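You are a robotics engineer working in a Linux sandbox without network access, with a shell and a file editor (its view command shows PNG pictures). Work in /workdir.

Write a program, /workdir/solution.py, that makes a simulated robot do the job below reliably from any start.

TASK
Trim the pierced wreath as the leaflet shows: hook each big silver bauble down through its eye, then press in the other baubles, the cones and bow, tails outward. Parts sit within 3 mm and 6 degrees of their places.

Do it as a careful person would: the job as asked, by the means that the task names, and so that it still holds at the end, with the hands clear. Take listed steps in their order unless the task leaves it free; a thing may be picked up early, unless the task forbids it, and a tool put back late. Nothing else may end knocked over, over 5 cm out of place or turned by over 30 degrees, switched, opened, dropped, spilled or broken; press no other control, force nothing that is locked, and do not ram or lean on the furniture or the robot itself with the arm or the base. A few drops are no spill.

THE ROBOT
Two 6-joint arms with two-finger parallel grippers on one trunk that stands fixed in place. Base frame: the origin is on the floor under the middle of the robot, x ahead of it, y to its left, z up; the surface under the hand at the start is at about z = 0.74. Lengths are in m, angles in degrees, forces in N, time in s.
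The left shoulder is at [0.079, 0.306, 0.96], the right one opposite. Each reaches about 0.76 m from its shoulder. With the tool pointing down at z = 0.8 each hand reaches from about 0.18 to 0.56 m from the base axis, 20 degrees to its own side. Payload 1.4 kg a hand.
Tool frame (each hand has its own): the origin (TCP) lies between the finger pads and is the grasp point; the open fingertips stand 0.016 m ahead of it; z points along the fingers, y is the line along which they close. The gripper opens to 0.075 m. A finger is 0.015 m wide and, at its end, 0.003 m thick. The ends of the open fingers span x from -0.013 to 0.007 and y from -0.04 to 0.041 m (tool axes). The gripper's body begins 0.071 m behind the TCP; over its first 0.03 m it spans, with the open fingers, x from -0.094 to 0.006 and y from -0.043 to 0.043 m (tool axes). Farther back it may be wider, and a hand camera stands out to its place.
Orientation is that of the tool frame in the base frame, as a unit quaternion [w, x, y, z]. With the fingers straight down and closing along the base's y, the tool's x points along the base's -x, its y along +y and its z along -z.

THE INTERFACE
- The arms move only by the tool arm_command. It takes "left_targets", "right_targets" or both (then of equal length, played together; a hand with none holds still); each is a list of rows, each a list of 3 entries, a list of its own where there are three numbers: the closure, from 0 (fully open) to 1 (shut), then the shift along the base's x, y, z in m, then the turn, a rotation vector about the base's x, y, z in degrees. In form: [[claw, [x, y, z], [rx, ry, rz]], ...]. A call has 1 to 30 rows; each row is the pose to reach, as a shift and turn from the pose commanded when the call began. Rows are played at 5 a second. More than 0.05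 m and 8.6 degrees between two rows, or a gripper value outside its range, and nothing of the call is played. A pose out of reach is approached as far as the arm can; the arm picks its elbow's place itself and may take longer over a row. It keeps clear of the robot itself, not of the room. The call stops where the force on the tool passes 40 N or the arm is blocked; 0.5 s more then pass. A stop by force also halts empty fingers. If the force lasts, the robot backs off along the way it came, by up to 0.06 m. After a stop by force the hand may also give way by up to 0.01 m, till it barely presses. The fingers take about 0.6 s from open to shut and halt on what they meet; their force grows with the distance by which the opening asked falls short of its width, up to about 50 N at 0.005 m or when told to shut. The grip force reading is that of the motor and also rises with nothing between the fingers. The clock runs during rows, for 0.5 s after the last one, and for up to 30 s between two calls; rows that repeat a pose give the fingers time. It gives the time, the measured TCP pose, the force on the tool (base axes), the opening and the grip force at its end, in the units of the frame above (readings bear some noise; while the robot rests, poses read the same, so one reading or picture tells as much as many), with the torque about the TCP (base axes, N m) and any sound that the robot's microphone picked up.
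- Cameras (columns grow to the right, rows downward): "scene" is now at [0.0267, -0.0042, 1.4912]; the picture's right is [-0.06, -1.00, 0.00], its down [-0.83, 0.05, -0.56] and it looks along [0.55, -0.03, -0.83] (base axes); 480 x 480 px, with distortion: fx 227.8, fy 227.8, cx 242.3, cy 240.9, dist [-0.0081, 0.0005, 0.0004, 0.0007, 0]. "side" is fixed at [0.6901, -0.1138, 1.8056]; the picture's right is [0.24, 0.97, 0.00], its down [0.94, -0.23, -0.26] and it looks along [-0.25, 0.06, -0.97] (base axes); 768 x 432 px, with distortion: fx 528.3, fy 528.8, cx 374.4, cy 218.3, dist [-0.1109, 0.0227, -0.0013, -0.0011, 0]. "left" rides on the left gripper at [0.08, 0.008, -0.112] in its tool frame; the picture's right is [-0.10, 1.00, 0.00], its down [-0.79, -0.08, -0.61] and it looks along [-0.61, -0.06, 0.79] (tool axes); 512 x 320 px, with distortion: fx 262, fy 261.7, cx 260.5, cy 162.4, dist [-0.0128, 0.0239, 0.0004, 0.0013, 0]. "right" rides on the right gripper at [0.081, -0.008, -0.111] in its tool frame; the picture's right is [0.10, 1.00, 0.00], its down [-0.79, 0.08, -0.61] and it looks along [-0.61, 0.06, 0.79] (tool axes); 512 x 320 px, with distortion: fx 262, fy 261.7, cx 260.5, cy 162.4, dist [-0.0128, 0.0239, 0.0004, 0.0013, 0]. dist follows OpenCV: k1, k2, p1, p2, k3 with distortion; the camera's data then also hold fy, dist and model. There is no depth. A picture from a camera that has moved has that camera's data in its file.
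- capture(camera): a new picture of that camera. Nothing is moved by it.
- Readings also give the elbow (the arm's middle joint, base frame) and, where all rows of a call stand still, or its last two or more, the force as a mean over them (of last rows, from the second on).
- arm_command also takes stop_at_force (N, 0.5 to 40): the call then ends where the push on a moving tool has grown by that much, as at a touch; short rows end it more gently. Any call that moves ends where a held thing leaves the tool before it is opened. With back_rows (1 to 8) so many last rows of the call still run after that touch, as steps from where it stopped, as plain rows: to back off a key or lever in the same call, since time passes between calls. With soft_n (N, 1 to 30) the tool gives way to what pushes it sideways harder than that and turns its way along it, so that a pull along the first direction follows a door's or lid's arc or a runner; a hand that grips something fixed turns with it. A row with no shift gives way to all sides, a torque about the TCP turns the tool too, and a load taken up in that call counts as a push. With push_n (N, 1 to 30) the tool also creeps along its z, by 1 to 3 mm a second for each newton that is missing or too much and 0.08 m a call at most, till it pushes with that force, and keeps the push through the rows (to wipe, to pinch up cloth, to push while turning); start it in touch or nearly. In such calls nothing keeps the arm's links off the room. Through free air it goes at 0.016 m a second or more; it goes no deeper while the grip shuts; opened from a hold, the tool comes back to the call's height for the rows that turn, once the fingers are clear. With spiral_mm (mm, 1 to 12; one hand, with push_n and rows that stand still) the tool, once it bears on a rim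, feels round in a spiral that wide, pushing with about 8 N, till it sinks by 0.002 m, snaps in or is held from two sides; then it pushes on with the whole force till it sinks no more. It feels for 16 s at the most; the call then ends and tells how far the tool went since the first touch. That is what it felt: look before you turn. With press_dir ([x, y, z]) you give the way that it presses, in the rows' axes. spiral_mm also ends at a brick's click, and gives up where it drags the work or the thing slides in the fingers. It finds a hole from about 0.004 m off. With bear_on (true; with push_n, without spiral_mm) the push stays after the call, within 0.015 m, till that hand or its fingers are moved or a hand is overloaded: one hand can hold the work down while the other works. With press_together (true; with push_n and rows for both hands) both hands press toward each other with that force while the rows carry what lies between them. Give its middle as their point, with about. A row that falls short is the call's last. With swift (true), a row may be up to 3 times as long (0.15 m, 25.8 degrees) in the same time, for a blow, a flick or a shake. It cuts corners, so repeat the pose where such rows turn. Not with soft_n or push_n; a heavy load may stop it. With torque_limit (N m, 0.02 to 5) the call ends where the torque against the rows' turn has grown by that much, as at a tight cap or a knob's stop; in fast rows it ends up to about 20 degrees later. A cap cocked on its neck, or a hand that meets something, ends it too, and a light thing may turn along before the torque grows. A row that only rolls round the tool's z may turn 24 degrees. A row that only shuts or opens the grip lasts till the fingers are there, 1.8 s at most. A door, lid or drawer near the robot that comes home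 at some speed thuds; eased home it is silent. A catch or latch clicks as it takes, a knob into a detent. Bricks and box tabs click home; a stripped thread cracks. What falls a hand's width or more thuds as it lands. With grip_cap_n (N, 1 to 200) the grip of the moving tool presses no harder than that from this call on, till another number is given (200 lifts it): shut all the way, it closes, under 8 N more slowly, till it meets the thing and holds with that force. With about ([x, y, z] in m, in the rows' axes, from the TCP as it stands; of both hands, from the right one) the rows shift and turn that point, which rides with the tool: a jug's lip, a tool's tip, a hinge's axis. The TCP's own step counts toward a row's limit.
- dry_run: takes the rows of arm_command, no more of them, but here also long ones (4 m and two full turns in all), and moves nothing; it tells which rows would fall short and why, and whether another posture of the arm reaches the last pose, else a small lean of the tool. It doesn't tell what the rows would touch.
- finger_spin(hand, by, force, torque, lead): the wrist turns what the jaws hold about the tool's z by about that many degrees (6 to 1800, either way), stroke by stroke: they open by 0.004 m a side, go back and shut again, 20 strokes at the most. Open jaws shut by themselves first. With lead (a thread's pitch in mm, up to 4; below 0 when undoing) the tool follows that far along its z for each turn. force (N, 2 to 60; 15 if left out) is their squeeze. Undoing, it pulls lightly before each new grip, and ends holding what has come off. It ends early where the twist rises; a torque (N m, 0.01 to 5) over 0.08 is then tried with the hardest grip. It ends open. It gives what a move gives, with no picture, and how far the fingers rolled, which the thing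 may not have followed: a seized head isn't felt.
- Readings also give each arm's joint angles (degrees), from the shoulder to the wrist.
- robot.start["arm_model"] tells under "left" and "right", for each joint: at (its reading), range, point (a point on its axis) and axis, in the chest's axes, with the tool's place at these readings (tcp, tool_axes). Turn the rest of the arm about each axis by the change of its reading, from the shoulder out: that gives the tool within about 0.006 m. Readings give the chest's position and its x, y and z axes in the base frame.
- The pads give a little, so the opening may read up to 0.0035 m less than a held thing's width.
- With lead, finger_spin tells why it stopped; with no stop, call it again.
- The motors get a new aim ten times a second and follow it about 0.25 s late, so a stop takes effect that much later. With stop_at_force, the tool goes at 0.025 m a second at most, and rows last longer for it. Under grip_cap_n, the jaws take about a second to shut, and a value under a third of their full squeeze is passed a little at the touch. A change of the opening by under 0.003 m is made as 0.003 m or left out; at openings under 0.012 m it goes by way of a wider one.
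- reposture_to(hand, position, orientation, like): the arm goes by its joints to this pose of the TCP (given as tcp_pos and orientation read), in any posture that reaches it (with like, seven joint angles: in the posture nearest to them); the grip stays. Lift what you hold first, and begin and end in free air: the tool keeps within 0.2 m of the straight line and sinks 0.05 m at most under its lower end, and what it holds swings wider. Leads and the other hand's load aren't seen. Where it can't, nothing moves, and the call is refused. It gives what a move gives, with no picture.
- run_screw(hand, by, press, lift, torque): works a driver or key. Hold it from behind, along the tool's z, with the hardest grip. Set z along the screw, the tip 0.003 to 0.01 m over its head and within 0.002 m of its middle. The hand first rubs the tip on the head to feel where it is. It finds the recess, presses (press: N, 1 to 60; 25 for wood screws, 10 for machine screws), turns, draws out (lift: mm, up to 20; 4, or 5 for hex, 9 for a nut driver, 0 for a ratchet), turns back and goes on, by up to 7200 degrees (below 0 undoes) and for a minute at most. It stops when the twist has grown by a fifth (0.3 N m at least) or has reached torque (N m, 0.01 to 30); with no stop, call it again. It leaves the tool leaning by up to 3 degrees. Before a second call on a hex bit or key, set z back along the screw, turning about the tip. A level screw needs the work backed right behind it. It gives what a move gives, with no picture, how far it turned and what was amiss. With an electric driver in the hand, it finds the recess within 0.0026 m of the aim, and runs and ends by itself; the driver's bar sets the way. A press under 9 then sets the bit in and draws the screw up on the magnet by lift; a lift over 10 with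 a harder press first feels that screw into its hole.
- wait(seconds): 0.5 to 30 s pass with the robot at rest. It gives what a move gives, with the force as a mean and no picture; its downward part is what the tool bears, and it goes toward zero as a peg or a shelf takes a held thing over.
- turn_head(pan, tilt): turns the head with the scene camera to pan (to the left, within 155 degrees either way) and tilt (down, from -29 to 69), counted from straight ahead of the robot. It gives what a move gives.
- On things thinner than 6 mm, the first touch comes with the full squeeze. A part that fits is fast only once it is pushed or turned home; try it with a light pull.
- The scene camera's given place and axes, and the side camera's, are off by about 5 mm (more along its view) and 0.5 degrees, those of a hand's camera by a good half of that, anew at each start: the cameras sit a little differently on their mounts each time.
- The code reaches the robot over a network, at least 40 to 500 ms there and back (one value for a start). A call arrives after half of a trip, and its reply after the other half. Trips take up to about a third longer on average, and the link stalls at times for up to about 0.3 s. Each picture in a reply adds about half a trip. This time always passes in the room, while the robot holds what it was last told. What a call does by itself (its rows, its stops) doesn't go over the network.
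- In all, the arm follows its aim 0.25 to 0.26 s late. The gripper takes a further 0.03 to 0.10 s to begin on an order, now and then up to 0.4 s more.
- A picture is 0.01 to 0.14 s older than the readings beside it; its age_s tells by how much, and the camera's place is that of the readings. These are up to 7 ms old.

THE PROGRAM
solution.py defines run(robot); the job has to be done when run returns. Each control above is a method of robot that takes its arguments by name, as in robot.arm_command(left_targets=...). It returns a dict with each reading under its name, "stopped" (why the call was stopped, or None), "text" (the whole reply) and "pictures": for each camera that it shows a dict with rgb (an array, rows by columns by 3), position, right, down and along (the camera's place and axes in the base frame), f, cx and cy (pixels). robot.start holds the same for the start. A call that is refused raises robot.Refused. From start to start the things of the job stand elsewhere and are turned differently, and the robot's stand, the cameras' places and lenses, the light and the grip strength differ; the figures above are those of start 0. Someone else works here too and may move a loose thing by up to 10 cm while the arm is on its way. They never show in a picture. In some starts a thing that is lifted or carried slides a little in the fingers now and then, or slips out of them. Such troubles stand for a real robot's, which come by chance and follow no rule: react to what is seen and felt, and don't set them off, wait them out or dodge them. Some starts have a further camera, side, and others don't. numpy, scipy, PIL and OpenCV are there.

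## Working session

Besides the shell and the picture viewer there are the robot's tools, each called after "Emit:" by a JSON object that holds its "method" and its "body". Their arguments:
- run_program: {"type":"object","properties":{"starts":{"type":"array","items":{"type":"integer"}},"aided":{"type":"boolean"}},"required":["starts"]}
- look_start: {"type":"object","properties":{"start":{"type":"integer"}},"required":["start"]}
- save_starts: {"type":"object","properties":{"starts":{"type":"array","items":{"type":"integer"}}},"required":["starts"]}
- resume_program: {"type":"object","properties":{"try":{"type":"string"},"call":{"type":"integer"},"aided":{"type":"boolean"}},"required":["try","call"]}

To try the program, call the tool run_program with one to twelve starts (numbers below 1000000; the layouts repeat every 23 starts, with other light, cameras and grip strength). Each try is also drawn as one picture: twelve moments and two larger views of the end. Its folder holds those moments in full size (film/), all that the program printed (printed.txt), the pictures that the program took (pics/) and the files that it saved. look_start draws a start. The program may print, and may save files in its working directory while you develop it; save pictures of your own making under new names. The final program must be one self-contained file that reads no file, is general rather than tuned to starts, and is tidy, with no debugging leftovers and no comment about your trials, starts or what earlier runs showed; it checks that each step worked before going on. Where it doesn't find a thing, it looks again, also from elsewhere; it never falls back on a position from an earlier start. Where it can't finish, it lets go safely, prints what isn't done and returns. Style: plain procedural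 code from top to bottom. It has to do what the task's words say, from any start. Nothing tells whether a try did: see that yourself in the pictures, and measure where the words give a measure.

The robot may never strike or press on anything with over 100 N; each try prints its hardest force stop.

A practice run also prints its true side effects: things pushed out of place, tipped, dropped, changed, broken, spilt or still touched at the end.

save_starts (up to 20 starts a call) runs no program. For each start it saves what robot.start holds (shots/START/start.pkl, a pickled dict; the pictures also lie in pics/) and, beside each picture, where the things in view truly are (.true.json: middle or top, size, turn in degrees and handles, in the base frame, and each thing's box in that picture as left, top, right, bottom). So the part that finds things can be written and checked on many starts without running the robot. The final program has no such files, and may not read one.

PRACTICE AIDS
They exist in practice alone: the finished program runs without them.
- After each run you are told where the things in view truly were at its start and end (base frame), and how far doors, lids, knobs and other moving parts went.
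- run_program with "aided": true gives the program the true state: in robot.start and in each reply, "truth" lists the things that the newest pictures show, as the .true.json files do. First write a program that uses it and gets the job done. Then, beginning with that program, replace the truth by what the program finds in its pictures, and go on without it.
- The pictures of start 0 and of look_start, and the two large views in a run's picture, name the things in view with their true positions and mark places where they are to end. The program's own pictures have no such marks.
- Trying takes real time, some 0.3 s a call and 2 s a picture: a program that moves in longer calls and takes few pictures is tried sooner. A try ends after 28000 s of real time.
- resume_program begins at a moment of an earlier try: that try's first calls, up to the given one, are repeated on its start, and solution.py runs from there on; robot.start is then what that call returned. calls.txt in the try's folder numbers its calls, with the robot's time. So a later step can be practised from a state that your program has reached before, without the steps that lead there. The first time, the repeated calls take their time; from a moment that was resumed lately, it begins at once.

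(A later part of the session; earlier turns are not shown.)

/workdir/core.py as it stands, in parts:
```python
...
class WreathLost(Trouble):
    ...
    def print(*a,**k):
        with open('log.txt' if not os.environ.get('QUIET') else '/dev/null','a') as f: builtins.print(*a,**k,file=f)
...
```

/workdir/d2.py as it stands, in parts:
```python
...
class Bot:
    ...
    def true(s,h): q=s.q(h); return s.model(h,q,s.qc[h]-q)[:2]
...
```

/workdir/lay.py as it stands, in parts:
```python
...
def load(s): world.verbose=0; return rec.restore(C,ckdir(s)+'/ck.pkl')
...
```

```bash
cd /workdir && cat src/j_job.py
```

```text
# ---------------------------------------------------------------- the job

def set_up():
    """Calibrate the arms and find everything on the table."""
    start_arms()
    for attempts_left in range(3, -1, -1):
        try:
            for arm in world.arms.values():
                park(arm)
            find_leaflet(glance_at_wreath())
            calibrate()
            break
        except Trouble as trouble:
            print(trouble)
            if not attempts_left:
                raise
    search_table(world.arms.values())


def stands_in(part, place):
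    """Whether a part stands in the hole of a place, at whatever depth."""
    mouth = carry(world.wreath, polar(HOLE_CIRCLE, PLACES[place][1] * DEG)[None])
    if part.kind == "silver":
        return norm(part.pose[:3, 3] - goals(place)[0, :3, 3]) < 4 * MM
    along = carry(inverse(part.pose), mouth)[0] - part.shape.marks[0]
    return part.pose[2, 2] > np.cos(25 * DEG) and norm(along[:2]) < 4 * MM and along[2] > MM


def off_seat(part, place):
    """How far a part is from its place sideways and in height, whichever way it is turned."""
    local = carry(inverse(world.wreath), part.pose[None, :3, 3])[0] - polar(HOLE_CIRCLE, PLACES[place][1] * DEG)
    return np.abs([norm(local[:2]), local[2]] - np.array(SEATS[part.kind])[::2] * MM)


def is_fast(part, place):
    """Whether a part has been pressed or hooked into a place, so that the wreath would come along with it."""
    fixed = part_at(place + 3) if part.kind == "silver" else part.presses or part.snapped
    return bool(fixed) and off_seat(part, place).max() < 4 * MM


def is_home(part, place):
    off = difference(part.pose, nearest_goal(part, place))
    if part.kind == "silver":
        return norm(off[:3]) < 3 * MM and norm(off[3:]) < (5 if is_fast(part, place) or world.steps[place] > 5 else 4) * DEG
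    seated = is_fast(part, place) and (part.snapped or off_seat(part, place)[1] < 2 * MM)
    return seated and (part.kind != "bow" or abs(off[5]) < 3.5 * DEG)


def is_lying(part):
    """Whether a part lies loose, not in a hole."""
    spheres = placed(part.pose, part.shape.spheres)
    return (spheres[:, 2] - spheres[:, 3]).min() > support(part.pose[None, :3, 3])[0][0] - 3 * MM


def free_parts(place):
    """The parts that may go to a place: of its kind and not in another place of that kind."""
    kind = PLACES[place][0]
    others = [other for other, (host, _) in enumerate(PLACES) if host == kind != "silver" and other != place]
    return [part for part in world.parts if part.kind == kind and part.place is None
            and (part.holder or not any(stands_in(part, other) for other in others))]


def choose_part(place):
    """The part to go on with for a place: the one in hand, else the nearest that has not given trouble."""
    kind, goal = PLACES[place][0], goals(place)[0]
    if missing(kind) and not any(part.holder or part.failures < 5 for part in free_parts(place)):
        world.steps[place] += 3
        search_table(world.arms.values())
    if not free_parts(place):
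        raise Trouble(f"no {kind} part is to be found")
    return min(free_parts(place), key=lambda part: (part.holder is None, not stands_in(part, place), part.failures // 5,
                                                    part is not world.current, norm(part.pose[:3, 3] - goal[:3, 3])))


def find_way(part, ends):
    """The next leg toward one of the poses ends, or None; the grips are drawn by chance, so a second search may find one."""
    return plan(part, ends) or plan(part, ends)


def go_on_with_held(part, place):
    if leg := not has_slipped(part) and not is_inserted(part) and find_way(part, goals(place)):
        put(part, leg, place)
    else:
        set_down(part)


def drive_home(part, place):
    """Press on a part that stands in its place, or grip it there to turn and press it."""
    rest = nearest_goal(part, place)
    if part.kind != "silver" and abs(difference(part.pose, rest)[5]) < 3.5 * DEG and (part.failures + part.presses) % 3 < 2:
        return poke(part, place)
    leg = find_way(part, rest[None])
    if not leg or not leg.home:
        raise Trouble(f"there is no room to grip the {part.kind} part in its place")
    turn_home(part, place, take(part, leg))


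def advance(place):
    """Take the next step toward filling a place."""
    part = world.current = choose_part(place)
    if part.holder:
        return go_on_with_held(part, place)
    if not examine(part) or not is_new(part):
        forget(part)
        adopt_parts(part.views, 2)
        raise Trouble(f"the {part.kind} part is not where it was")
    off = difference(part.pose, nearest_goal(part, place))
    print("  off", off * np.repeat([1e3, 1 / DEG], 3), stands_in(part, place), is_fast(part, place))  #D
    dev_mark("seen", part, part.pose)  #D
    if is_home(part, place):
        part.place = place
        return
    if not any(part is free for free in free_parts(place)):
        return
    started = part.kind != "silver" and stands_in(part, place) and part.presses < 4 and norm(off[3:]) < 40 * DEG
    if started or is_fast(part, place):
        return drive_home(part, place)
    check_boards(part.views)
    check_neighbours(part)
    stroke = is_lying(part) and stands_up(part) and plan_stroke(part)
    leg = None if stroke else find_way(part, goals(place))
    if is_lying(part) and not stroke and (leg is None or part.failures > 2 + 2 * part.strokes):
        stroke = plan_stroke(part)
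    if stroke:
        return rake(part, stroke)
    if leg is None:
        raise Trouble(f"there is no way to bring the {part.kind} part to its place")
    take(part, leg)
    lift(part, leg)
    put(part, leg, place)


def fill(place, patience):
    """Work on a place till its part is home or so many steps have been spent on it."""
    while not part_at(place) and world.steps[place] < patience and (PLACES[place][0] != "hook" or part_at(place - 3)):
        print("STEP place", place, "n", world.robot.n, "t %.0f" % world.robot.clock)  #D
        world.steps[place] += 1
        try:
            try:
                advance(place)
                world.wreath_sure = world.boards_sure = False
            except WreathLost as trouble:
                print(trouble)
                find_wreath_again()
        except Trouble as trouble:
            print(trouble)
            if world.current:
                world.current.failures += 1
        dev_checkpoint()  #D
    free_hands()
    for part in world.parts:
        part.views = []


def free_hands():
    """Set down whatever is held, or let it go where it is if there is no way to a free spot."""
    for part in world.parts:
        for way in (set_down, set_down, set_down, let_go):
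            try:
                if part.holder:
                    way(part)
            except Trouble as trouble:
                print(trouble)


def inspect():
    """Look over the wreath; a part that does not show as it should has to be looked at closely."""
    views = []
    for arm in [*world.arms.values()] * 2:
        views.append(look_at_wreath(arm, 0.24, 0.34))
        register(views[-1])
    for part in world.parts:
        if part.place is not None:
            home = nearest_goal(part, part.place)
            fit = fit_part(part, views, home, spring(1.5 * MM, 3 * DEG), (4, 3, 2, 2))
            off = difference(fit.pose, home)
            print("  inspect", part.place, part.kind, off * np.repeat([1e3, 1 / DEG], 3), fit.met, fit.expected)  #D
            if fit.met.sum() < 0.35 * fit.expected.sum() or norm(off[:3]) > 3 * MM or norm(off[3:]) > 5 * DEG:
                part.place = None


def trim(count, patiences=(16, 36)):
    """Fill the first so many places in their order, and go over those again that are left."""
    for patience in patiences:
        for place in range(count):
            fill(place, patience)


def do_job():
    for count in (3, 6, len(PLACES)):
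        trim(count)
    try:
        inspect()
    except WreathLost:
        find_wreath_again()
        inspect()
    trim(len(PLACES), [42])


def run(robot):
    world.robot = robot
    try:
        set_up()
        do_job()
    except Trouble as trouble:
        print(trouble)
    finish()


def finish():
    """Get the hands clear and tell what is left undone."""
    free_hands()
    for arm in world.arms.values():
        try:
            park(arm)
        except Trouble as trouble:
            print(trouble)
    for place, (kind, angle) in enumerate(PLACES):
        if not part_at(place):
            print(f"Not done: the {kind} part at {angle:.0f} degrees on the wreath.")
```

```bash
cd /workdir && sed -n 1,145p src/h_plan.py; sed -n 128,140p src/b_wreath.py; sed -n 36,62p src/d_shapes.py; ls start0/pics looks* 2>/dev/null | head -30
```

```text
# ---------------------------------------------------------------- planning grips

TIP, TIP_HALF = 16 * MM, 7.2 * MM
PLAY, PASS_PLAY, RELEASE = 4.5 * MM, 6.5 * MM, 2 * MM
APPROACH, STANDOFF = 0.045, 0.06
# How high each part's origin lies over the wreath's top when it is home, and how it lies on the table.
SEATS = {"silver": [0, 0, 22.2], "hook": [9, 0, 15.3], "red": [0, 0, 20.3], "gold": [0, 0, 20.3], "cone": [0, 0, 15.5],
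         "bow": [8, 0, 10]}
LYING = {"silver": [], "hook": [turn(0, 90 * DEG), turn(0, -90 * DEG)], "red": [turn(1, 58 * DEG)],
         "gold": [turn(1, 58 * DEG)], "cone": [turn(1, 90 * DEG)], "bow": [turn(1, 26 * DEG)]}
ROUND = ("red", "gold", "cone")
# A hook holds whichever way it is turned; the way that the leaflet shows is preferred by so much.
HOOK_HEADING, HOOK_PREFERENCE = 120 * DEG, 1.0
WORK_LIMITS = LIMITS + np.array([[2, 2, 7, 3, 3, 3], [-2, -2, -2, -3, -3, -3]]) * DEG
# Heights over its seat at which a part may be let go, to be pressed home afterwards, and what that costs.
LIFTS = {"hook": [(9 * MM, 2.5)], "cone": [(9 * MM, 1)]}
# Where the fingertips press on each part, and how far apart, in mm.
POKES = {"hook": ([-1, 0, 6.15], 0), "cone": ([0, 0, 22.5], 9), "red": ([0, 0, 18.7], 16), "gold": ([0, 0, 19.3], 16),
         "bow": ([-8, 0, 7], 0)}


def seat(kind, angle, spin):
    """The pose of a part that is home in the place at an angle of the wreath, turned by spin."""
    return world.wreath @ pose(polar(HOLE_CIRCLE, angle * DEG)) @ turn(2, spin) @ pose(np.array(SEATS[kind]) * MM)


def goals(place):
    """The poses in which a part may end in its place, first the one that the leaflet shows."""
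    kind, angle = PLACES[place]
    if kind == "silver":
        return seat(kind, angle, heading(polar(1, PLACES[place + 3][1] * DEG) - polar(1, angle * DEG)))[None]
    return seat(kind, angle, angle * DEG)[None] if kind == "bow" else seat(kind, angle, HOOK_HEADING + np.arange(24) * 15 * DEG)


def nearest_goal(part, place):
    """The pose at home that is nearest to a part's."""
    if len(goals(place)) == 1:
        return goals(place)[0]
    R = world.wreath[:3, :3].T @ part.pose[:3, :3]
    return seat(part.kind, PLACES[place][1], np.arctan2(R[1, 0] - R[0, 1], R[0, 0] + R[1, 1]))


def pinches(frames, width, depth, up=None, cost=0.0):
    """Grips that close along the y axes of frames, with the fingertips reaching by depth past their origins."""
    count = len(frames)
    G = frames @ turn(1, any_angles(count)) @ turn(2, np.pi * random.integers(2, size=count))
    rise = np.tile(-UP, (count, 1)) if up is None else np.array(up) @ G[:, :3, :3]
    rise = rise * -np.sign(rise[:, 2:])
    along = -TIP_HALF * np.clip(rise[:, 0] / 0.42, -1, 1)
    height = random.uniform(*depth, count) * MM - along * rise[:, 0] - TIP_HALF * np.abs(rise[:, 0])
    height -= (width / 2 + PLAY + 3 * MM) * np.abs(rise[:, 1])
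    G = G @ pose(-(np.c_[along, np.zeros(count), np.full(count, TIP)] + rise * height[:, None]))
    return G, np.full(count, width), np.full(count, cost)


def at(count, centre, spins, other=None):
    """Upright frames at a point of a part, or between two, in mm, turned by angles from a range in degrees."""
    centres = random.uniform(centre, centre if other is None else other, (count, 3))
    return pose(centres * MM) @ turn(2, random.uniform(*spins, count) * DEG)


def sample_grips(shape):
    """Many tool poses in a part's frame at which it can be pinched, their widths and costs."""
    any_way, along, across, flat, count = (-180, 180), (0, 0), (90, 90), [0, 1, 0], 10000
    if shape.radius:
        sets = [pinches(pose(np.zeros(3), Rotation.random(5 * count, random).as_matrix()), 2 * shape.radius, (6, 11))]
    elif shape.kind == "cone":
        sets = [pinches(at(4 * count, [0, 0, 0], any_way), 0.0265, (6, 10)),
                pinches(at(count, [0, 0, -25], any_way), 0.0042, (3, 4), cost=0.5)]
    elif shape.kind == "hook":
        sets = [pinches(at(count, [0, 0, -14.5], across, [0, 0, -12]), 0.0194, (3.6, 3.6), flat),
                pinches(at(count // 4, [0, 0, -12], across, [0, 0, -4]), 0.0194, (3.6, 3.6), flat, 0.4),
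                pinches(at(count, [-1, 0, 1], along, [2, 0, 1]), 0.0079, (1.5, 4))]
    else:
        sets = [pinches(at(count, [-8, 0, 0], across), 0.0195, (2, 4), UP)]
    return (np.concatenate(column) for column in zip(*sets))


def useful_grips(part, ends):
    """Grips at which the fingers meet only what they are to hold, many of which suit where the part is or belongs.
    The bow may first be pinched askew; it then squares itself to the fingers."""
    poses, widths, costs = sample_grips(part.shape)
    askew = random.uniform(-15, 15, len(poses)) * (part.kind == "bow") * random.integers(2, size=len(poses))
    firsts = poses @ pose(TIP * UP) @ turn(0, askew * DEG) @ pose(-TIP * UP + np.abs(askew[:, None]) * UP * -0.07 * MM)
    chosen = [random.permutation(len(poses))[:2000]]
    for rest, G in ((part.pose, firsts), (ends[0], poses), (ends[len(ends) // 2], poses)):
        chosen.append(random.permutation(reachable(part, rest[None], G)[2])[:400])
    g = np.unique(np.concatenate(chosen))
    for G, gap, room in ((poses, 0, -1.5 * MM), (firsts, 2 * PLAY, 0)):
        hand = placed(G[g], hand_spheres(widths[g] + gap))
        distance = distance_to_spheres(hand[..., :3].reshape(-1, 3), part.shape.spheres).reshape(len(g), -1)
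        g = g[(distance - hand[..., 3]).min(1) > room]
    return Record(poses=poses[g], firsts=firsts[g], widths=widths[g], costs=costs[g] + np.abs(askew[g]) / 12,
                  rough=(part.kind == "hook") & (np.abs(poses[g, 1, 1]) < 0.9))


def support(points):
    """The height of the wreath, board or table under each point, and how far that is within the space for loose parts."""
    corners = np.array(list(itertools.product((-1, 1), (-1, 1), (0,))))
    things = [carry(world.boxes[name][0], corners * world.boxes[name][1]) for name in BOARDS]
    things += [part.pose[:3, 3] for part in world.parts if not part.holder]
    things.append(carry(world.wreath, polar(0.16, np.arange(12) * 30 * DEG)))
    hull = cv2.convexHull(np.vstack(things)[:, :2].astype(np.float32))
    heights = np.full(len(points), TABLE)
    within = np.array([cv2.pointPolygonTest(hull, (float(x), float(y)), True) for x, y in points[:, :2]])
    for name in BOARDS:
        local = carry(inverse(world.boxes[name][0]), points)[:, :2]
        inside = (BOARDS[name][1] - np.abs(local)).min(1)
        hollow = norm(local[:, None] - DIMPLES).min(1) - BORES["silver"] if name == "left" else 1
        heights[inside > 0], within[inside > 0] = BOARD_TOP, np.minimum(inside, hollow)[inside > 0]
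    on_wreath = np.abs(norm(points[:, :2] - world.wreath[:2, 3]) - HOLE_CIRCLE) < 0.023
    heights[on_wreath], within[on_wreath] = WREATH_TOP, 0
    return heights, within


def stations(part):
    """Poses in which a part can be set down to be taken anew: in a free place of the wreath, or lying."""
    kind, shape = part.kind, part.shape
    taken = np.array([other.pose[:3, 3] for other in world.parts if other is not part]).reshape(-1, 3)
    spins = np.arange(24) * 15 * DEG
    poses = [seat(kind, angle, spins + random.uniform()) for host, angle in PLACES if host == kind == "silver"
             and (norm(taken - carry(world.wreath, polar(HOLE_CIRCLE, angle * DEG)[None])) > 0.03).all()]
    if kind == "silver" and not part.holder:
        poses.append(pose(part.pose[:3, 3]) @ turn(2, spins))
    lyings = LYING[kind]
    if kind in ("red", "gold") and part.pose[2, 2] < 0:
        lyings = lyings + [turn(1, np.arccos(part.pose[2, 2]) - 45 * DEG)]
    for lying in lyings:
        count = 4000
        T = turn(2, any_angles(count)) @ lying @ turn(2, any_angles(count) * (kind in ROUND))
        T[:, :2, 3] = world.wreath[:2, 3] + random.uniform([-0.25, -0.48], [0.2, 0.4], (count, 2))
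        heights, within = support(T[:, :3, 3])
        ends = support(carry(T, shape.marks[:1])[:, 0])
        T[:, 2, 3] = heights - (carry(lying, shape.spheres[:, :3])[:, 2] - shape.spheres[:, 3]).min()
        T = T[(within > 0.004 + shape.core * (heights > TABLE)) & (ends[0] == heights) & (ends[1] > 0)]
        T = T[room_of(placed(shifted(T, 0.015 * UP), shape.spheres), part, 0.02) > 0.0145]
        far = np.max([norm((T[:, :3, 3] - arm.shoulder)[:, :2]) for arm in world.arms.values()], 0)
        poses.append(T[np.argsort(far * random.uniform(1, 1.8, len(T)))[:200 // len(lyings)]])
    return np.concatenate(poses + [np.zeros((0, 4, 4))])


def room_of(spheres, part, far):
    """How far each set of spheres keeps from everything but the table and the given part, up to about far."""


# ---------------------------------------------------------------- the wreath

# The leaflet's plan: each place's kind and its angle on the circle of holes, the bow at the bottom.
PLACES = [("silver", -28.48), ("silver", -151.51), ("silver", 82.46), ("hook", -9.3), ("hook", -170.84),
          ("hook", 101.79), ("red", 54.95), ("red", -56), ("red", -124), ("gold", 12.43), ("gold", 167.5),
          ("gold", 123.54), ("cone", 33.58), ("cone", 145.46), ("bow", -90)]
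HOLE_CIRCLE, OUTER_RIM, INNER_RIM, RIM_ROUNDING, CHAMFER = 0.112, 0.1369, 0.0869, 0.0026, 0.0017
WREATH_COLOUR = np.array([170, 181, 123])
BORES = {"silver": 0.0178, "red": 0.0056, "gold": 0.0056, "cone": 0.0022, "bow": 0.0022, "hook": 0.0015}



EYE = turn(1, 114 * DEG)


def big_bauble():
    arc = np.linspace(0.5, 2 * np.pi - 0.5, 24)
    ring = carry(EYE, np.c_[0 * arc, 5.44 * np.sin(arc), 40.8 - 5.44 * np.cos(arc)])
    cap = carry(EYE, np.linspace([0, 0, 32], [0, 0, 36], 3))
    return in_metres("silver", ["silver", "silver", "wire"], [0.1, 0.5, 1], [("wire", np.vstack([ring[::2], cap]), 1)],
                     [globe(800) * 28.45, carry(EYE, lathe([(4.7, 28), (4.7, 34.9)]))], [ring], radius=28.45, core=31,
                     marks=ring[[12]], root=cap[0], spheres=np.vstack([[0, 0, 0, 28.5], [28, 0, -12.5, 5],
                                                          np.c_[ring[::3], np.full(8, 0.8)]]))


def hook():
    legs = [np.linspace([-9, 0, -3], [-9, 0, -37], 18), np.linspace([9, 0, -3], [9, 0, -15.5], 9)]
    corners = np.array([[x, 0, z] for x in (-1, 1) for z in (-1, 1)])
    return in_metres("hook", ["bead", "wire", "wire"], [0.5, 1, 1],
                     [("bead", corners * 4.7, 0.7), ("wire", legs[0][3::2], 1), ("wire", legs[1][3::2], 0.4)],
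                     [rounded_box([6.15, 3.95, 6.15], 1.7)], legs, radius=0, core=8, marks=[legs[0][-1], legs[1][-1]],
                     root=legs[0][5],
                     spheres=np.vstack([np.c_[corners * 2.4, np.full(4, 4)], beads(*legs[0][[0, -1]], 10, 0.7),
                                        beads(*legs[1][[0, -1]], 4, 0.7)]))


def stem(top, end):
    return lathe([(2.1, top), (2.1, end + 1.3), (1.1, end)], 12)
start0/pics:
000_left.json
000_left.png
000_right.json
000_right.png
000_scene.json
000_scene.png
000_side.json
000_side.png
```

View /workdir/runs/050_start43/film.png

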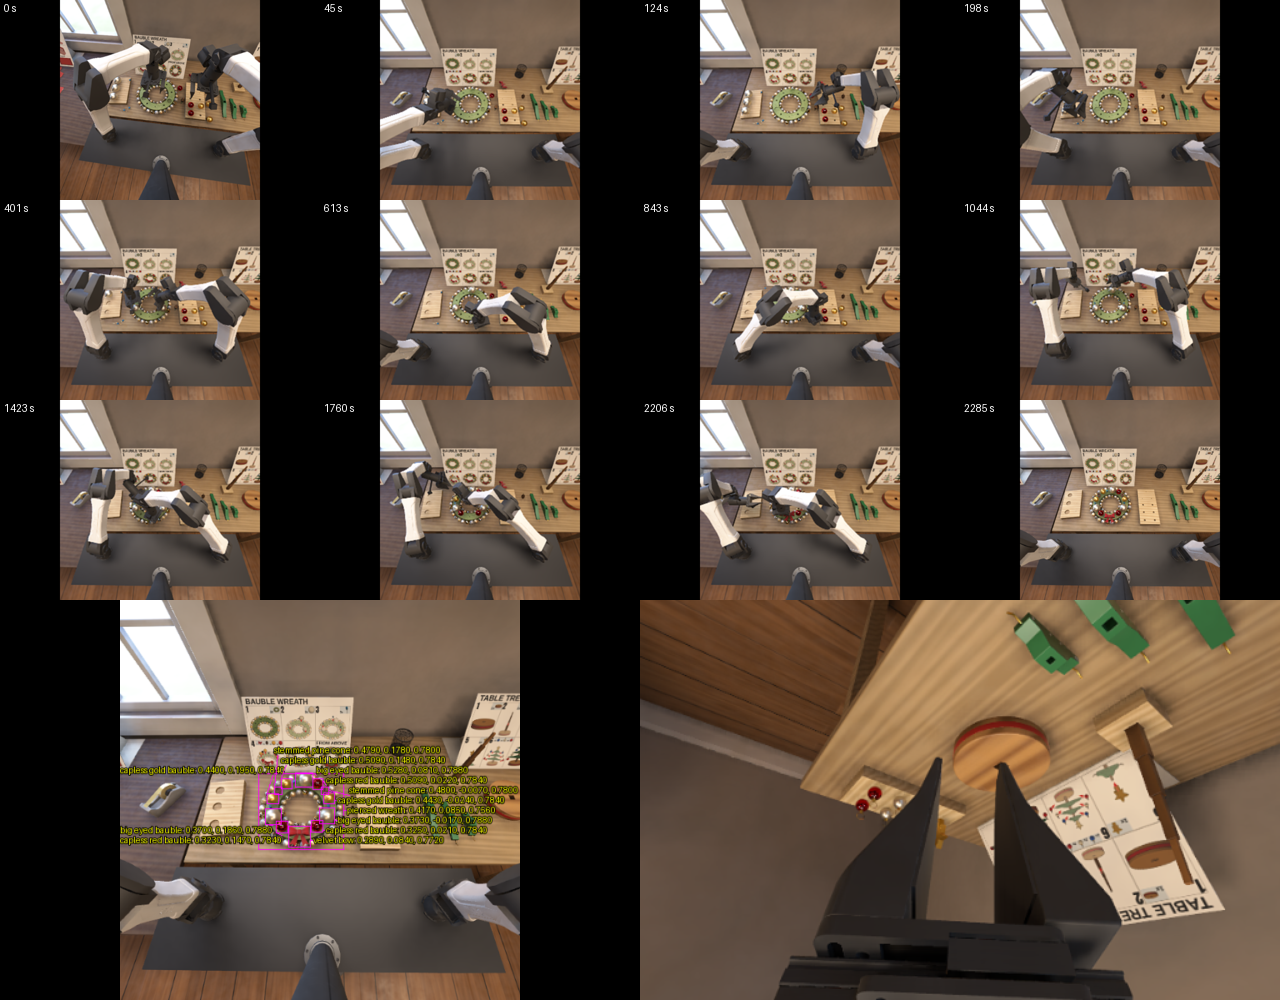

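```bash
cd /workdir && ls -t v | tr '\n' ' ' | head -c 3000; echo; ls runs | tr '\n' ' ' | head -c 1500; echo; ls | tr '\n' ' '; cat shots/0/*.true.json 2>/dev/null | head -c 1500
```

```text
a.png o1.txt o2.txt c1.txt c2.txt cover.txt cover1.txt cover2.txt layouts2.pkl b.png lay1.png lay0.png layouts.pkl boards.pkl leaflet.png hy.png fit_bow.pkl par_bow.json par_silver.json fit_silver.pkl par_gold.json par_red.json fit_gold.pkl fit_red.pkl par_cone.json fit_cone.pkl par_hook.json fit_hook.pkl 
002_start1 004_start0 005_start0 005_start5 006_start22 007_start17 007_start4 007_start8 008_start17 009_start17 010_start17 011_start17 012_start17 013_start3 014_start11 014_start13 014_start14 014_start20 014_start3 014_start6 015_start1 015_start10 015_start12 015_start2 015_start20 015_start5 015_start7 015_start9 016_start10 016_start13 017_start10 018_start10 019_start10 020_start10 021_start10 022_start10 023_start10 024_start10 025_start10 026_start10 027_start10 028_start10 029_start10 030_start0 030_start1 030_start11 030_start12 030_start2 030_start3 030_start4 030_start5 030_start6 030_start7 030_start8 030_start9 031_start10 031_start13 031_start14 031_start15 031_start16 031_start17 031_start18 031_start19 031_start20 031_start21 031_start22 032_start10 033_start10 034_start10 035_start10 036_start10 037_start0 037_start1 037_start11 037_start13 037_start16 037_start19 037_start20 037_start21 037_start22 037_start3 037_start6 037_start8 038_start0 039_start0 040_start0 041_start0 042_start0 043_start0 043_start10 043_start12 043_start15 043_start16 043_start18 043_start2 043_start20 043_start4 043_start5 043_start7 043_start9 044_start0 045_start0 045_start10 045_start12 045_start15 045_start16 045_start18 045_start2 045_start20 045_start4 045_start5 045_start7 045_start9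 046_start23 046_start24 046_start25 046_start26 046_start27 046_start28 046_start29 046_start30 046_start31 046_start32 046_start33 046_start34 047_start0 048_start0 049_start0 049_start1 049
__pycache__ build.py cal17.pkl cal22.pkl cal4.pkl cal8.pkl core.py crops.py cue.py d2.py dev.py dev_solution.py dv.py e1.py e2.py e3.py e4.py e5.py e6.py e7.py e8.py ed.py fr.py gr.py kin.py lay.py lg.py lib.py lint.py mont.py o.py off.py pics pics.py rec.py runs shots shp.py solution.py src src_037 src_038 src_044 src_046 src_050 start0 steps.py summ.py t1.py t10.py t11.py t12.py t13.py t14.py t15.py t16.py t17.py t18.py t19.py t2.py t20.py t21.py t3.py t30.py t31.py t32.py t33.py t34.py t35.py t36.py t37.py t4.py t40.py t41.py t42.py t43.py t44.py t45.py t46.py t47.py t5.py t50.py t51.py t52.py t53.py t54.py t55.py t56.py t57.py t58.py t59.py t6.py t60.py t61.py t62.py t63.py t64.py t65.py t66.py t67.py t68.py t69.py t7.py t70.py t71.py t72.py t73.py t74.py t8.py t9.py up.py v vis0.py wm1.py wm2.py wm3.py wm4.py wm5.py wm6.py wreath_mean.npy wviews.pkl x_drag.py x_hook.py x_press.py 
```

View /workdir/v/leaflet.png

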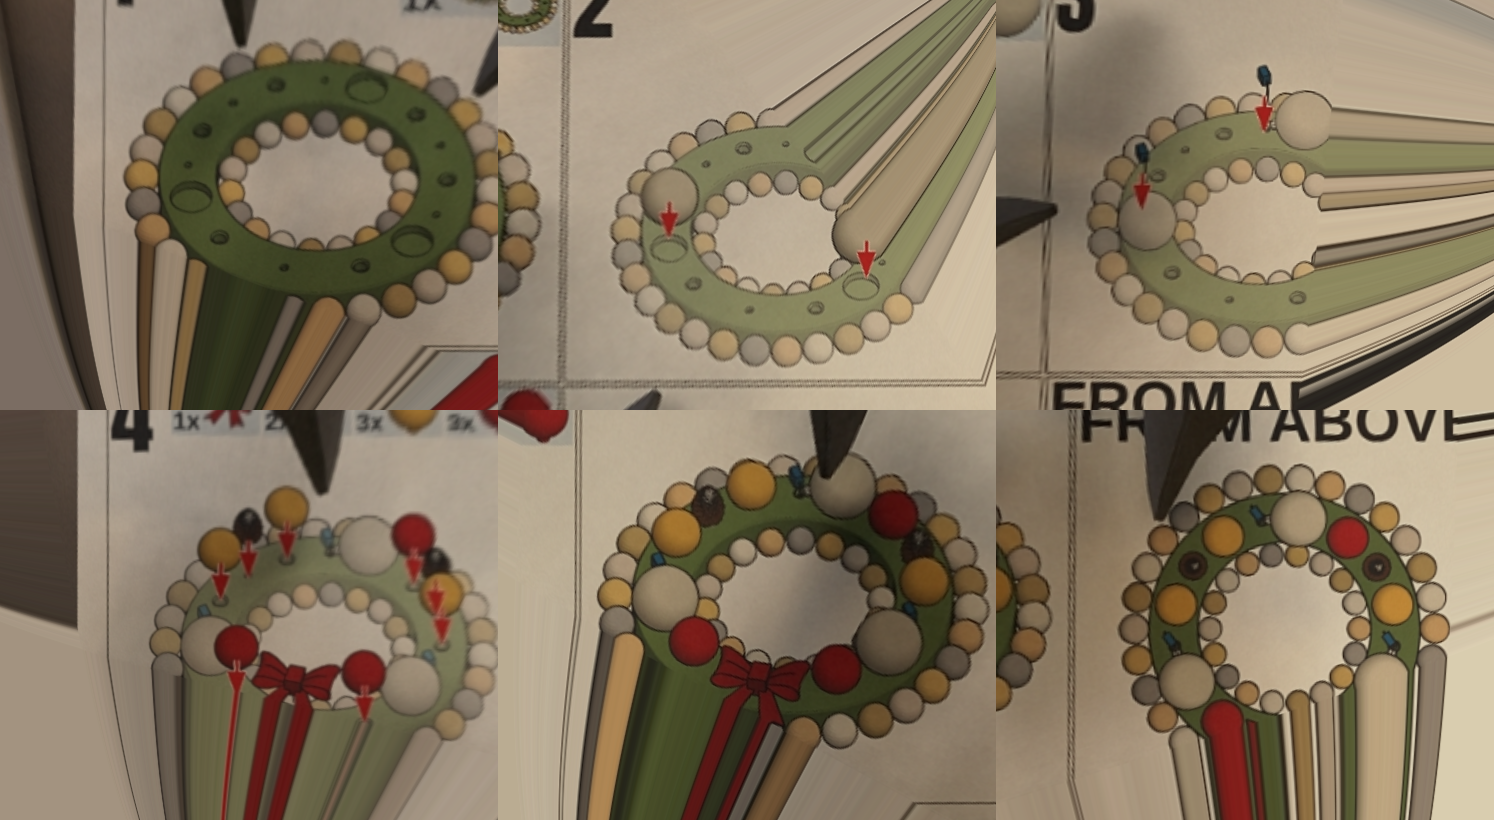

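```bash
cd /workdir && grep -l "leaflet.png" *.py; cat $(grep -l "leaflet.png" *.py | head -1) | head -40
```

```text
(no output)
```

```bash
cd /workdir && sed -n 145,415p src/h_plan.py; python3 - <<'E'
import json,glob
for f in sorted(glob.glob('shots/*/pics/*.true.json')+glob.glob('shots/*/*.true.json'))[:400]:
    T=json.load(open(f))
    T=T if isinstance(T,list) else T.get('things',T)
    for t in T:
        if 'hook' in t['name'] and (t['centre'][2]>0.75 or '/0/' in f): print(f,t)
E
```

```text
    """How far each set of spheres keeps from everything but the table and the given part, up to about far."""
    distance = distance_to_room(spheres[..., :3].reshape(-1, 3), part_spheres(part), far + spheres[..., 3].max(initial=0))
    return (distance.reshape(spheres.shape[:-1]) - spheres[..., 3]).min(-1)


def strain(q):
    """The cost of working at the joint angles q: endless at the joints' limits."""
    room = joint_room(q, WORK_LIMITS)
    return np.where(room > 0, np.maximum(1 - room / (12 * DEG), 0) ** 2, np.inf)


def link_room(arm, q, part):
    """How much room an arm has above its hand at the joint angles q, up to 2 cm."""
    links = link_spheres(arm, np.nan_to_num(q))
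    return np.minimum(room_of(links, part, 0.02), (links[..., 2] - links[..., 3]).min(-1) - TABLE)


def hand_room(hand, part, fingers, low):
    """How much room sets of the hand's spheres have; fingertips that reach low down may touch what the part lies on."""
    tips, body = hand[:, fingers] + np.multiply.outer(low, [0, 0, 0.006, 0])[:, None], hand[:, ~fingers] + [0, 0, 0, 0.004]
    return np.min([np.minimum((spheres[..., 2] - spheres[..., 3]).min(1) - TABLE, room_of(spheres, part, 0.006))
                   for spheres in (tips, body)], 0)


def by_legs(part, width):
    return part.kind == "hook" and width > 0.01


def lies_low(part, rests):
    return (part.kind == "hook") & (np.abs(rests[..., 2, 1]) > 0.9)


def crowding(arm, part, rests, grips, widths, play):
    """The further cost of grips for what the hand comes near, there and on its way in and out."""
    T, room, effort = rests @ grips, np.full(len(grips), 0.006), np.zeros(len(grips))
    for out, up in ((0, 0), (0.008, 0), (APPROACH, 0), (0.018, 0), (0.03, 0), (0, 0.02), (0, 0.045)):
        live = np.flatnonzero((room > 0.5 * MM) & np.isfinite(effort))
        if not len(live):
            break
        poses = shifted(T[live], up * way_up(T[live]) + out * way_out(T[live]))
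        q = joints_for(arm, poses)
        effort[live] = np.maximum(effort[live], strain(q))
        if out in (0, APPROACH):
            room[live] = np.minimum(room[live], link_room(arm, q, part) - 0.008)
        hand = placed(poses, hand_spheres(widths[live] + 2 * play[live] * (not up)))
        room[live] = np.minimum(room[live], hand_room(hand, part, hand_spheres(0)[:, 2] > -0.04, lies_low(part, rests[live])))
        if out:
            own = placed(inverse(rests[live]), hand)
            distance = distance_to_spheres(own[..., :3].reshape(-1, 3), part.shape.spheres).reshape(len(live), -1)
            room[live] *= (distance - own[..., 3]).min(1) > -0.5 * MM
    return np.where(room > 0.5 * MM, 2 * (1 - room / 0.006) ** 2 + effort, np.inf)


HAND_CORNERS = np.vstack([BODY_POINTS[[0, 4, 25, 29, -2, -1]], np.array([[-96, 20, -51, 3], [-96, -20, -51, 3],
                                                                         [-30, 0, -10, 0]]) * MM])


def reachable(part, rests, grips):
    """The arms, rests and grips that go together by a quick check, and the cost of each such set."""
    corners = placed(grips, HAND_CORNERS)
    heights = np.einsum("ri,gci->rgc", rests[:, 2, :3], corners[..., :3]) + rests[:, 2, 3, None, None] - corners[..., 3]
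    steep = rests[:, 2, :3] @ grips[:, :3, 2].T < -np.where(lies_low(part, rests), 0.8, 0.4)[:, None]
    r, g = np.nonzero((heights.min(2) > TABLE) & steep)
    tools, slant_cost = rests[r] @ grips[g], np.where(lies_low(part, rests[r]), 6, 0.6)
    costs = np.array([strain(backward(arm, tools) - arm.errors[:6]) for arm in world.arms.values()])
    some = np.flatnonzero(np.isfinite(costs).any(0))
    room = hand_room(placed(tools[some], HAND_CORNERS), part, HAND_CORNERS[:, 2] > -0.04, lies_low(part, rests[r[some]]))
    costs[:, some[room < 0.5 * MM]] = np.inf
    a, e = np.nonzero(np.isfinite(costs))
    return a, r[e], g[e], costs[a, e] + 1 + slant_cost[e] * (1 + tools[e, 2, 2]) + random.uniform(0, 0.05, len(e))


def meetings(arm, spot):
    """Tool poses low over the middle of the table, many over a spot, at which an arm can offer a part to the other."""
    T = pose(random.uniform([0.26, -0.2, 0.83], [0.52, 0.2, 0.96], (40000, 3))) @ downward(40000, 85 * DEG)
    T[::2, :2, 3] = random.normal(spot[:2, 3], 0.035, (20000, 2))
    return T[strain(backward(arm, T)) < 0.5]


def distance_to_fingers(points, gap):
    """How far points in the tool frame are from the fingers at an opening."""
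    x, y, z = np.moveaxis(points, -1, 0)
    y, front, thickness = np.abs(y) - gap / 2, np.interp(z, FINGER_Z, FINGER_FRONT), np.interp(z, FINGER_Z, FINGER_THICKNESS)
    outside = np.array([np.maximum(0.7 * (front - x), x - FINGER_BACK), np.maximum(-y, y - thickness), z - TIP])
    return np.sqrt((np.maximum(outside, 0) ** 2).sum(0)) + np.minimum(outside.max(0), 0)


def room_between(relative, given, taken):
    """How much room two hands leave each other on a part. The taking one is at the poses relative to the giving one,
    and the two hold the part by the given and taken widths."""
    bodies = placed(relative, BODY_POINTS)
    distance = distance_to_spheres(bodies[..., :3].reshape(-1, 3), BODY_POINTS).reshape(len(bodies), -1)
    rooms = [(distance - bodies[..., 3]).min(1) - 0.015]
    for gaps in ((given, taken), (given, taken + 2 * PASS_PLAY), (given + 2 * RELEASE, taken)):
        for T, (own, other) in ((relative, gaps), (inverse(relative), gaps[::-1])):
            hand = placed(T, hand_spheres(other))
            rooms.append((distance_to_fingers(hand[..., :3], own[:, None]) - 1.5 * hand[..., 3]).min(1))
    return np.min(rooms, 0)


# A part's way is sought in a graph. Its nodes are each arm's grips and then the poses in which the part may rest:
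# first where it is, then where it may end. On an edge it is taken, put down or passed from hand to hand.
EDGE = np.dtype([("tail", int), ("head", int), ("cost", float), ("lift", float), ("checked", bool)])


def add_edges(graph, tails, heads, costs, lift=0.0):
    edges = np.zeros(len(costs), EDGE)
    edges["tail"], edges["head"], edges["cost"], edges["lift"] = tails, heads, costs, lift
    graph.edges = np.concatenate([graph.edges, edges])


def add_rests(graph, which, taking, putting, lift=0.0, toll=0.0):
    """Add the edges on which the part is taken from some of its rests, or put there."""
    grips = graph.grips.poses if putting else graph.grips.firsts
    for some in np.array_split(which, len(which) // 25 + 1):
        a, r, g, costs = reachable(graph.part, shifted(graph.rests[some], lift * UP), grips)
        hands, rests = a * graph.size + g, 2 * graph.size + some[r]
        if taking:
            add_edges(graph, rests, hands, costs + graph.grips.costs[g])
        if putting:
            tolls = toll + 3 * graph.grips.rough[g] + HOOK_PREFERENCE * (graph.part.kind == "hook") * (rests != graph.goals[0])
            add_edges(graph, hands, rests, costs + tolls * np.isin(rests, graph.goals), lift)


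def add_passes(graph):
    """Add edges on which the part is passed on, from grips that are easy to come by to grips that lead on well."""
    edges, size = graph.edges, graph.size
    graph.meetings = [meetings(arm, world.wreath)[:300] for arm in world.arms.values()]
    hands, outer = np.minimum(edges["tail"], edges["head"]), is_outer(graph)
    for group in itertools.product((hands < size, hands >= size), (edges["tail"] == hands, edges["head"] == hands)):
        check_edges(graph, random.permutation(np.flatnonzero(outer & group[0] & group[1] & ~edges["checked"]))[:250])
    behind, ahead = (cost[:2 * size].reshape(2, size) for cost in costs_to_ends(graph, edges[edges["checked"] | ~outer]))
    for a in (0, 1):
        orders = [np.argsort(cost)[:np.isfinite(cost).sum()] for cost in (behind[a], ahead[1 - a])]
        given, taken = (np.r_[order[:50], random.permutation(order[50:])[:40]] for order in orders)
        cosines = np.einsum("aik,bik->kab", graph.grips.poses[given, :3, :3], graph.grips.poses[taken, :3, :3])
        i, j = np.nonzero((np.abs(cosines[1]) < 0.6) & (np.abs(cosines[2]) < 0.55))
        add_edges(graph, a * size + given[i], (1 - a) * size + taken[j], 1.2 + 3 * graph.grips.rough[taken[j]] + cosines[2, i, j] ** 2)


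def is_outer(graph):
    """Which edges take the part from where it is or put it where it may end."""
    rests = np.maximum(graph.edges["tail"], graph.edges["head"]) - 2 * graph.size
    return (rests >= 0) & (rests <= len(graph.goals))


def check_edges(graph, which):
    """Add to the costs of edges for what the hands come near."""
    edges, grips, size = graph.edges[which], graph.grips, graph.size
    hands, rests = np.minimum(edges["tail"], edges["head"]), np.maximum(edges["tail"], edges["head"]) - 2 * size
    taking, g = edges["head"] == hands, hands % size
    for a, arm in enumerate(world.arms.values()):
        if (own := (rests >= 0) & (hands // size == a)).any():
            poses = np.where(taking[own, None, None], grips.firsts[g[own]], grips.poses[g[own]])
            edges["cost"][own] += crowding(arm, graph.part, shifted(graph.rests[rests[own]], edges["lift"][own, None] * UP),
                                           poses, grips.widths[g[own]], np.where(taking[own], PLAY, RELEASE))
        if (own := (rests < 0) & (edges["tail"] // size == a)).any():
            given, taken = edges["tail"][own] % size, edges["head"][own] % size
            relative = inverse(grips.poses[given]) @ grips.poses[taken]
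            room = room_between(relative, grips.widths[given], grips.widths[taken])
            reached = (strain(backward(other_arm(arm), graph.meetings[a] @ relative[:, None])) < 0.5).mean(1)
            costs = 3 * np.maximum(1 - room / 0.008, 0) ** 2 + np.maximum(1 - reached / 0.06, 0)
            edges["cost"][own] += np.where((room > 3 * MM) & (reached > 0.015), costs, np.inf)
    edges["checked"] = True
    graph.edges[which] = edges


def costs_to_ends(graph, edges):
    """The cost of the cheapest way from the start to each node, and from each node to a goal, in eight steps at most."""
    behind, ahead = np.full((2, 2 * graph.size + len(graph.rests)), np.inf)
    behind[graph.start], ahead[graph.goals] = 0, 0
    tails, heads, costs = (np.ascontiguousarray(edges[key]) for key in ("tail", "head", "cost"))
    for _ in range(8):
        np.minimum.at(behind, heads, behind[tails] + costs)
        np.minimum.at(ahead, tails, ahead[heads] + costs)
    return behind, ahead


def cheapest(graph):
    """The edges of the cheapest way through the graph. Only those of the most promising ways are checked for room."""
    edges = graph.edges
    for _ in range(100):
        behind, ahead = costs_to_ends(graph, edges)
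        through = behind[edges["tail"]] + edges["cost"] + ahead[edges["head"]]
        best = through < ahead[graph.start] + 1e-6
        if edges["checked"][best].all():
            return edges[best][np.unique(behind[edges["tail"][best]], return_index=True)[1]]
        urgency = np.where(edges["checked"], np.inf, through - 0.7 * is_outer(graph) - 100 * best)
        batch = np.argsort(urgency)[:120]
        check_edges(graph, batch[np.isfinite(urgency[batch])])
    return edges[:0]


def plan(part, ends):
    """The cheapest way to bring a part to one of the poses ends: the grip in which it is carried first,
    and the rest or the other hand's grip to which that leads. None if there is no way."""
    arms, grips = list(world.arms.values()), useful_grips(part, ends)
    rests, size = np.concatenate([part.pose[None], ends, stations(part)]), len(grips.poses)
    graph = Record(part=part, grips=grips, rests=rests, size=size, start=2 * size, edges=np.zeros(0, EDGE),
                   goals=2 * size + 1 + np.arange(len(ends)))
    if part.holder:
        grips.poses[0] = grips.firsts[0] = inverse(part.in_hand)
        grips.widths[0], grips.rough[0] = part.width, by_legs(part, part.width)
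        graph.start = size * (part.holder is arms[1])
    else:
        add_rests(graph, np.array([0]), True, False)
    for lift, toll in [(0, 0), *LIFTS.get(part.kind, ())]:
        add_rests(graph, 1 + np.arange(len(ends)), False, True, lift, toll)
    way = cheapest(graph)
    for enough, by_stations in ((3.6, False), (5.4, True)):
        if not len(way) or way["cost"].sum() > enough - bool(part.holder):
            if by_stations:
                add_rests(graph, np.arange(1 + len(ends), len(rests)), True, True)
            add_passes(graph)
            way = cheapest(graph)
    print("  plan cost %.2f" % way["cost"].sum(), "edges", len(graph.edges), "legs", [(("LR"[e["head"] // size], round(grips.widths[e["head"] % size] * 1e3)) if e["head"] < 2 * size else ("put", round(e["lift"] * 1e3))) + ((round(np.arccos(-(rests[max(e["head"], e["tail"]) - 2 * size] @ grips.poses[min(e["head"], e["tail"]) % size])[2, 2]) / DEG),) if max(e["head"], e["tail"]) >= 2 * size else ("pass",)) + (round(float(e["cost"]), 1),) for e in way])  #D
    if not len(way):
        print("  no plan", "at start", np.isfinite(graph.edges["cost"][graph.edges["tail"] == graph.start]).sum(), "at goal", np.isfinite(graph.edges["cost"][np.isin(graph.edges["head"], graph.goals)]).sum())  #D
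        return None

    def grip_at(node):
        return Record(arm=arms[node // size], grip=grips.firsts[node % size], squared=grips.poses[node % size],
                      width=grips.widths[node % size])

    edge = way[0 if part.holder else 1]
    leg = grip_at(edge["tail"])
    leg.taker = grip_at(edge["head"]) if edge["head"] < 2 * size else None
    leg.rest, leg.lift, leg.home = rests[max(edge["head"] - 2 * size, 0)], edge["lift"], edge["head"] in graph.goals
    return leg


def plan_meeting(part, taker):
    """Joint angles at which a held part can be taken over by the other hand; best where it can be picked up if it falls:
    a hook on the bare board, anything else in the ring."""
    giver, spots = part.holder, np.array([world.wreath] + [world.boxes["left"][0]] * (part.kind == "hook"))
    T = np.concatenate([meetings(giver, spot) for spot in spots])
    arms = [giver, giver, taker.arm, taker.arm]
    tools = [tool @ pose(-out * UP) for tool in (T, T @ part.in_hand @ taker.grip) for out in (0, STANDOFF)]
    q = np.array([joints_for(arm, tool) for arm, tool in zip(arms, tools)])
    centres = (T @ part.in_hand)[:, :3, 3]
    aside = norm(centres[:, None, :2] - spots[:, :2, 3])
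    aside = 8 * np.minimum(aside, 0.08) + 2 * aside - 0.3 * np.arange(len(spots))
    costs = strain(q).sum(0) + 6 * centres[:, 2] + aside.min(1)
    costs += 0.1 * np.nan_to_num(joint_distance(giver.q, q[0]))
    some = np.argsort(costs)[:min(np.isfinite(costs).sum(), 800)]
    bodies = [arm_spheres(arm, angles[some], 0.04) for arm, angles in zip(arms, q)]
    spheres = np.concatenate(bodies, 1)
    apart = np.min([(norm(one[:, :, None, :3] - other[:, None, :len(LINK_POINTS), :3]) - one[:, :, None, 3]
                     - other[:, None, :len(LINK_POINTS), 3]).min((1, 2)) for one, other in (bodies[::2], bodies[2::-2])], 0)
    room = np.min([room_of(spheres, part, 0.03), (spheres[..., 2] - spheres[..., 3]).min(1) - TABLE, apart - 0.015], 0)
    if room.max(initial=0) < 0.018:
        raise Trouble(f"there is no room to pass the {part.kind} part on")
    return q[0, some[np.argmin(costs[some] + 300 * np.maximum(0.03 - room, 0))]]


def plan_poke(part, rest):
    """The best way to press on the top of a part with the fingertips, down to a rest."""
    top, gap = POKES[part.kind]
    pokes, widths, _ = pinches(at(3000, top, (-180, 180)), gap * MM, (0, 0), UP)
    arms, (a, _, g, costs) = list(world.arms.values()), reachable(part, rest[None], pokes)
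    costs += 3 * (1 + pokes[g, 2, 2])
    for i, arm in enumerate(arms):
        own = a == i
        costs[own] += crowding(arm, part, rest[None][0 * g[own]], pokes[g[own]], widths[g[own]], 0 * g[own])
    if not np.isfinite(costs).any():
        raise Trouble(f"there is no room to press on the {part.kind} part")
    return Record(arm=arms[a[costs.argmin()]], grip=pokes[g[costs.argmin()]], width=gap * MM)


# ---------------------------------------------------------------- planning strokes

shots/0/pics/000_left.true.json {'name': 'beaded wreath hook', 'centre': [0.449, 0.187, 0.744], 'size': [0.014, 0.017, 0.044], 'yaw': 105.0, 'tilt': 90, 'foot_top_z': [0.733, 0.755], 'box': [144, 162, 159, 185]}
shots/0/pics/000_left.true.json {'name': 'beaded wreath hook', 'centre': [0.655, 0.193, 0.744], 'size': [0.014, 0.017, 0.044], 'yaw': -2.0, 'tilt': 90, 'foot_top_z': [0.733, 0.755]}
shots/0/pics/000_left.true.json {'name': 'beaded wreath hook', 'centre': [0.314, 0.227, 0.744], 'size': [0.014, 0.017, 0.044], 'yaw': 78.0, 'tilt': 90, 'foot_top_z': [0.733, 0.755], 'box': [129, 72, 146, 105]}
shots/0/pics/000_right.true.json {'name': 'beaded wreath hook', 'centre': [0.449, 0.187, 0.744], 'size': [0.014, 0.017, 0.044], 'yaw': 105.0, 'tilt': 90, 'foot_top_z': [0.733, 0.755], 'box': [499, 112, 521, 138]}
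shots/0/pics/000_right.true.json {'name': 'beaded wreath hook', 'centre': [0.655, 0.193, 0.744], 'size': [0.014, 0.017, 0.044], 'yaw': -2.0, 'tilt': 90, 'foot_top_z': [0.733, 0.755], 'box': [438, 206, 457, 212]}
shots/0/pics/000_right.true.json {'name': 'beaded wreath hook', 'centre': [0.314, 0.227, 0.744], 'size': [0.014, 0.017, 0.044], 'yaw': 78.0, 'tilt': 90, 'foot_top_z': [0.733, 0.755]}
shots/0/pics/000_scene.true.json {'name': 'beaded wreath hook', 'centre': [0.449, 0.187, 0.744], 'size': [0.014, 0.017, 0.044], 'yaw': 105.0, 'tilt': 90, 'foot_top_z': [0.733, 0.755]}
shots/0/pics/000_scene.true.json {'name': 'beaded wreath hook', 'centre': [0.655, 0.193, 0.744], 'size': [0.014, 0.017, 0.044], 'yaw': -2.0, 'tilt': 90, 'foot_top_z': [0.733, 0.755]}
shots/0/pics/000_scene.true.json {'name': 'beaded wreath hook', 'centre': [0.314, 0.227, 0.744], 'size': [0.014, 0.017, 0.044], 'yaw': 78.0, 'tilt': 90, 'foot_top_z': [0.733, 0.755], 'box': [165, 287, 174, 299]}
shots/0/pics/000_side.true.json {'name': 'beaded wreath hook', 'centre': [0.449, 0.187, 0.744], 'size': [0.014, 0.017, 0.044], 'yaw': 105.0, 'tilt': 90, 'foot_top_z': [0.733, 0.755], 'box': [483, 199, 495, 220]}
shots/0/pics/000_side.true.json {'name': 'beaded wreath hook', 'centre': [0.655, 0.193, 0.744], 'size': [0.014, 0.017, 0.044], 'yaw': -2.0, 'tilt': 90, 'foot_top_z': [0.733, 0.755], 'box': [507, 299, 530, 310]}
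shots/0/pics/000_side.true.json {'name': 'beaded wreath hook', 'centre': [0.314, 0.227, 0.744], 'size': [0.014, 0.017, 0.044], 'yaw': 78.0, 'tilt': 90, 'foot_top_z': [0.733, 0.755], 'box': [482, 138, 491, 158]}
shots/20/pics/000_left.true.json {'name': 'beaded wreath hook', 'centre': [0.504, 0.328, 0.764], 'size': [0.014, 0.017, 0.044], 'yaw': 35.0, 'tilt': 29, 'foot_top_z': [0.739, 0.788], 'box': [428, 138, 446, 164]}
shots/20/pics/000_right.true.json {'name': 'beaded wreath hook', 'centre': [0.504, 0.328, 0.764], 'size': [0.014, 0.017, 0.044], 'yaw': 35.0, 'tilt': 29, 'foot_top_z': [0.739, 0.788]}
shots/20/pics/000_scene.true.json {'name': 'beaded wreath hook', 'centre': [0.504, 0.328, 0.764], 'size': [0.014, 0.017, 0.044], 'yaw': 35.0, 'tilt': 29, 'foot_top_z': [0.739, 0.788]}
shots/20/pics/000_side.true.json {'name': 'beaded wreath hook', 'centre': [0.504, 0.328, 0.764], 'size': [0.014, 0.017, 0.044], 'yaw': 35.0, 'tilt': 29, 'foot_top_z': [0.739, 0.788]}
```

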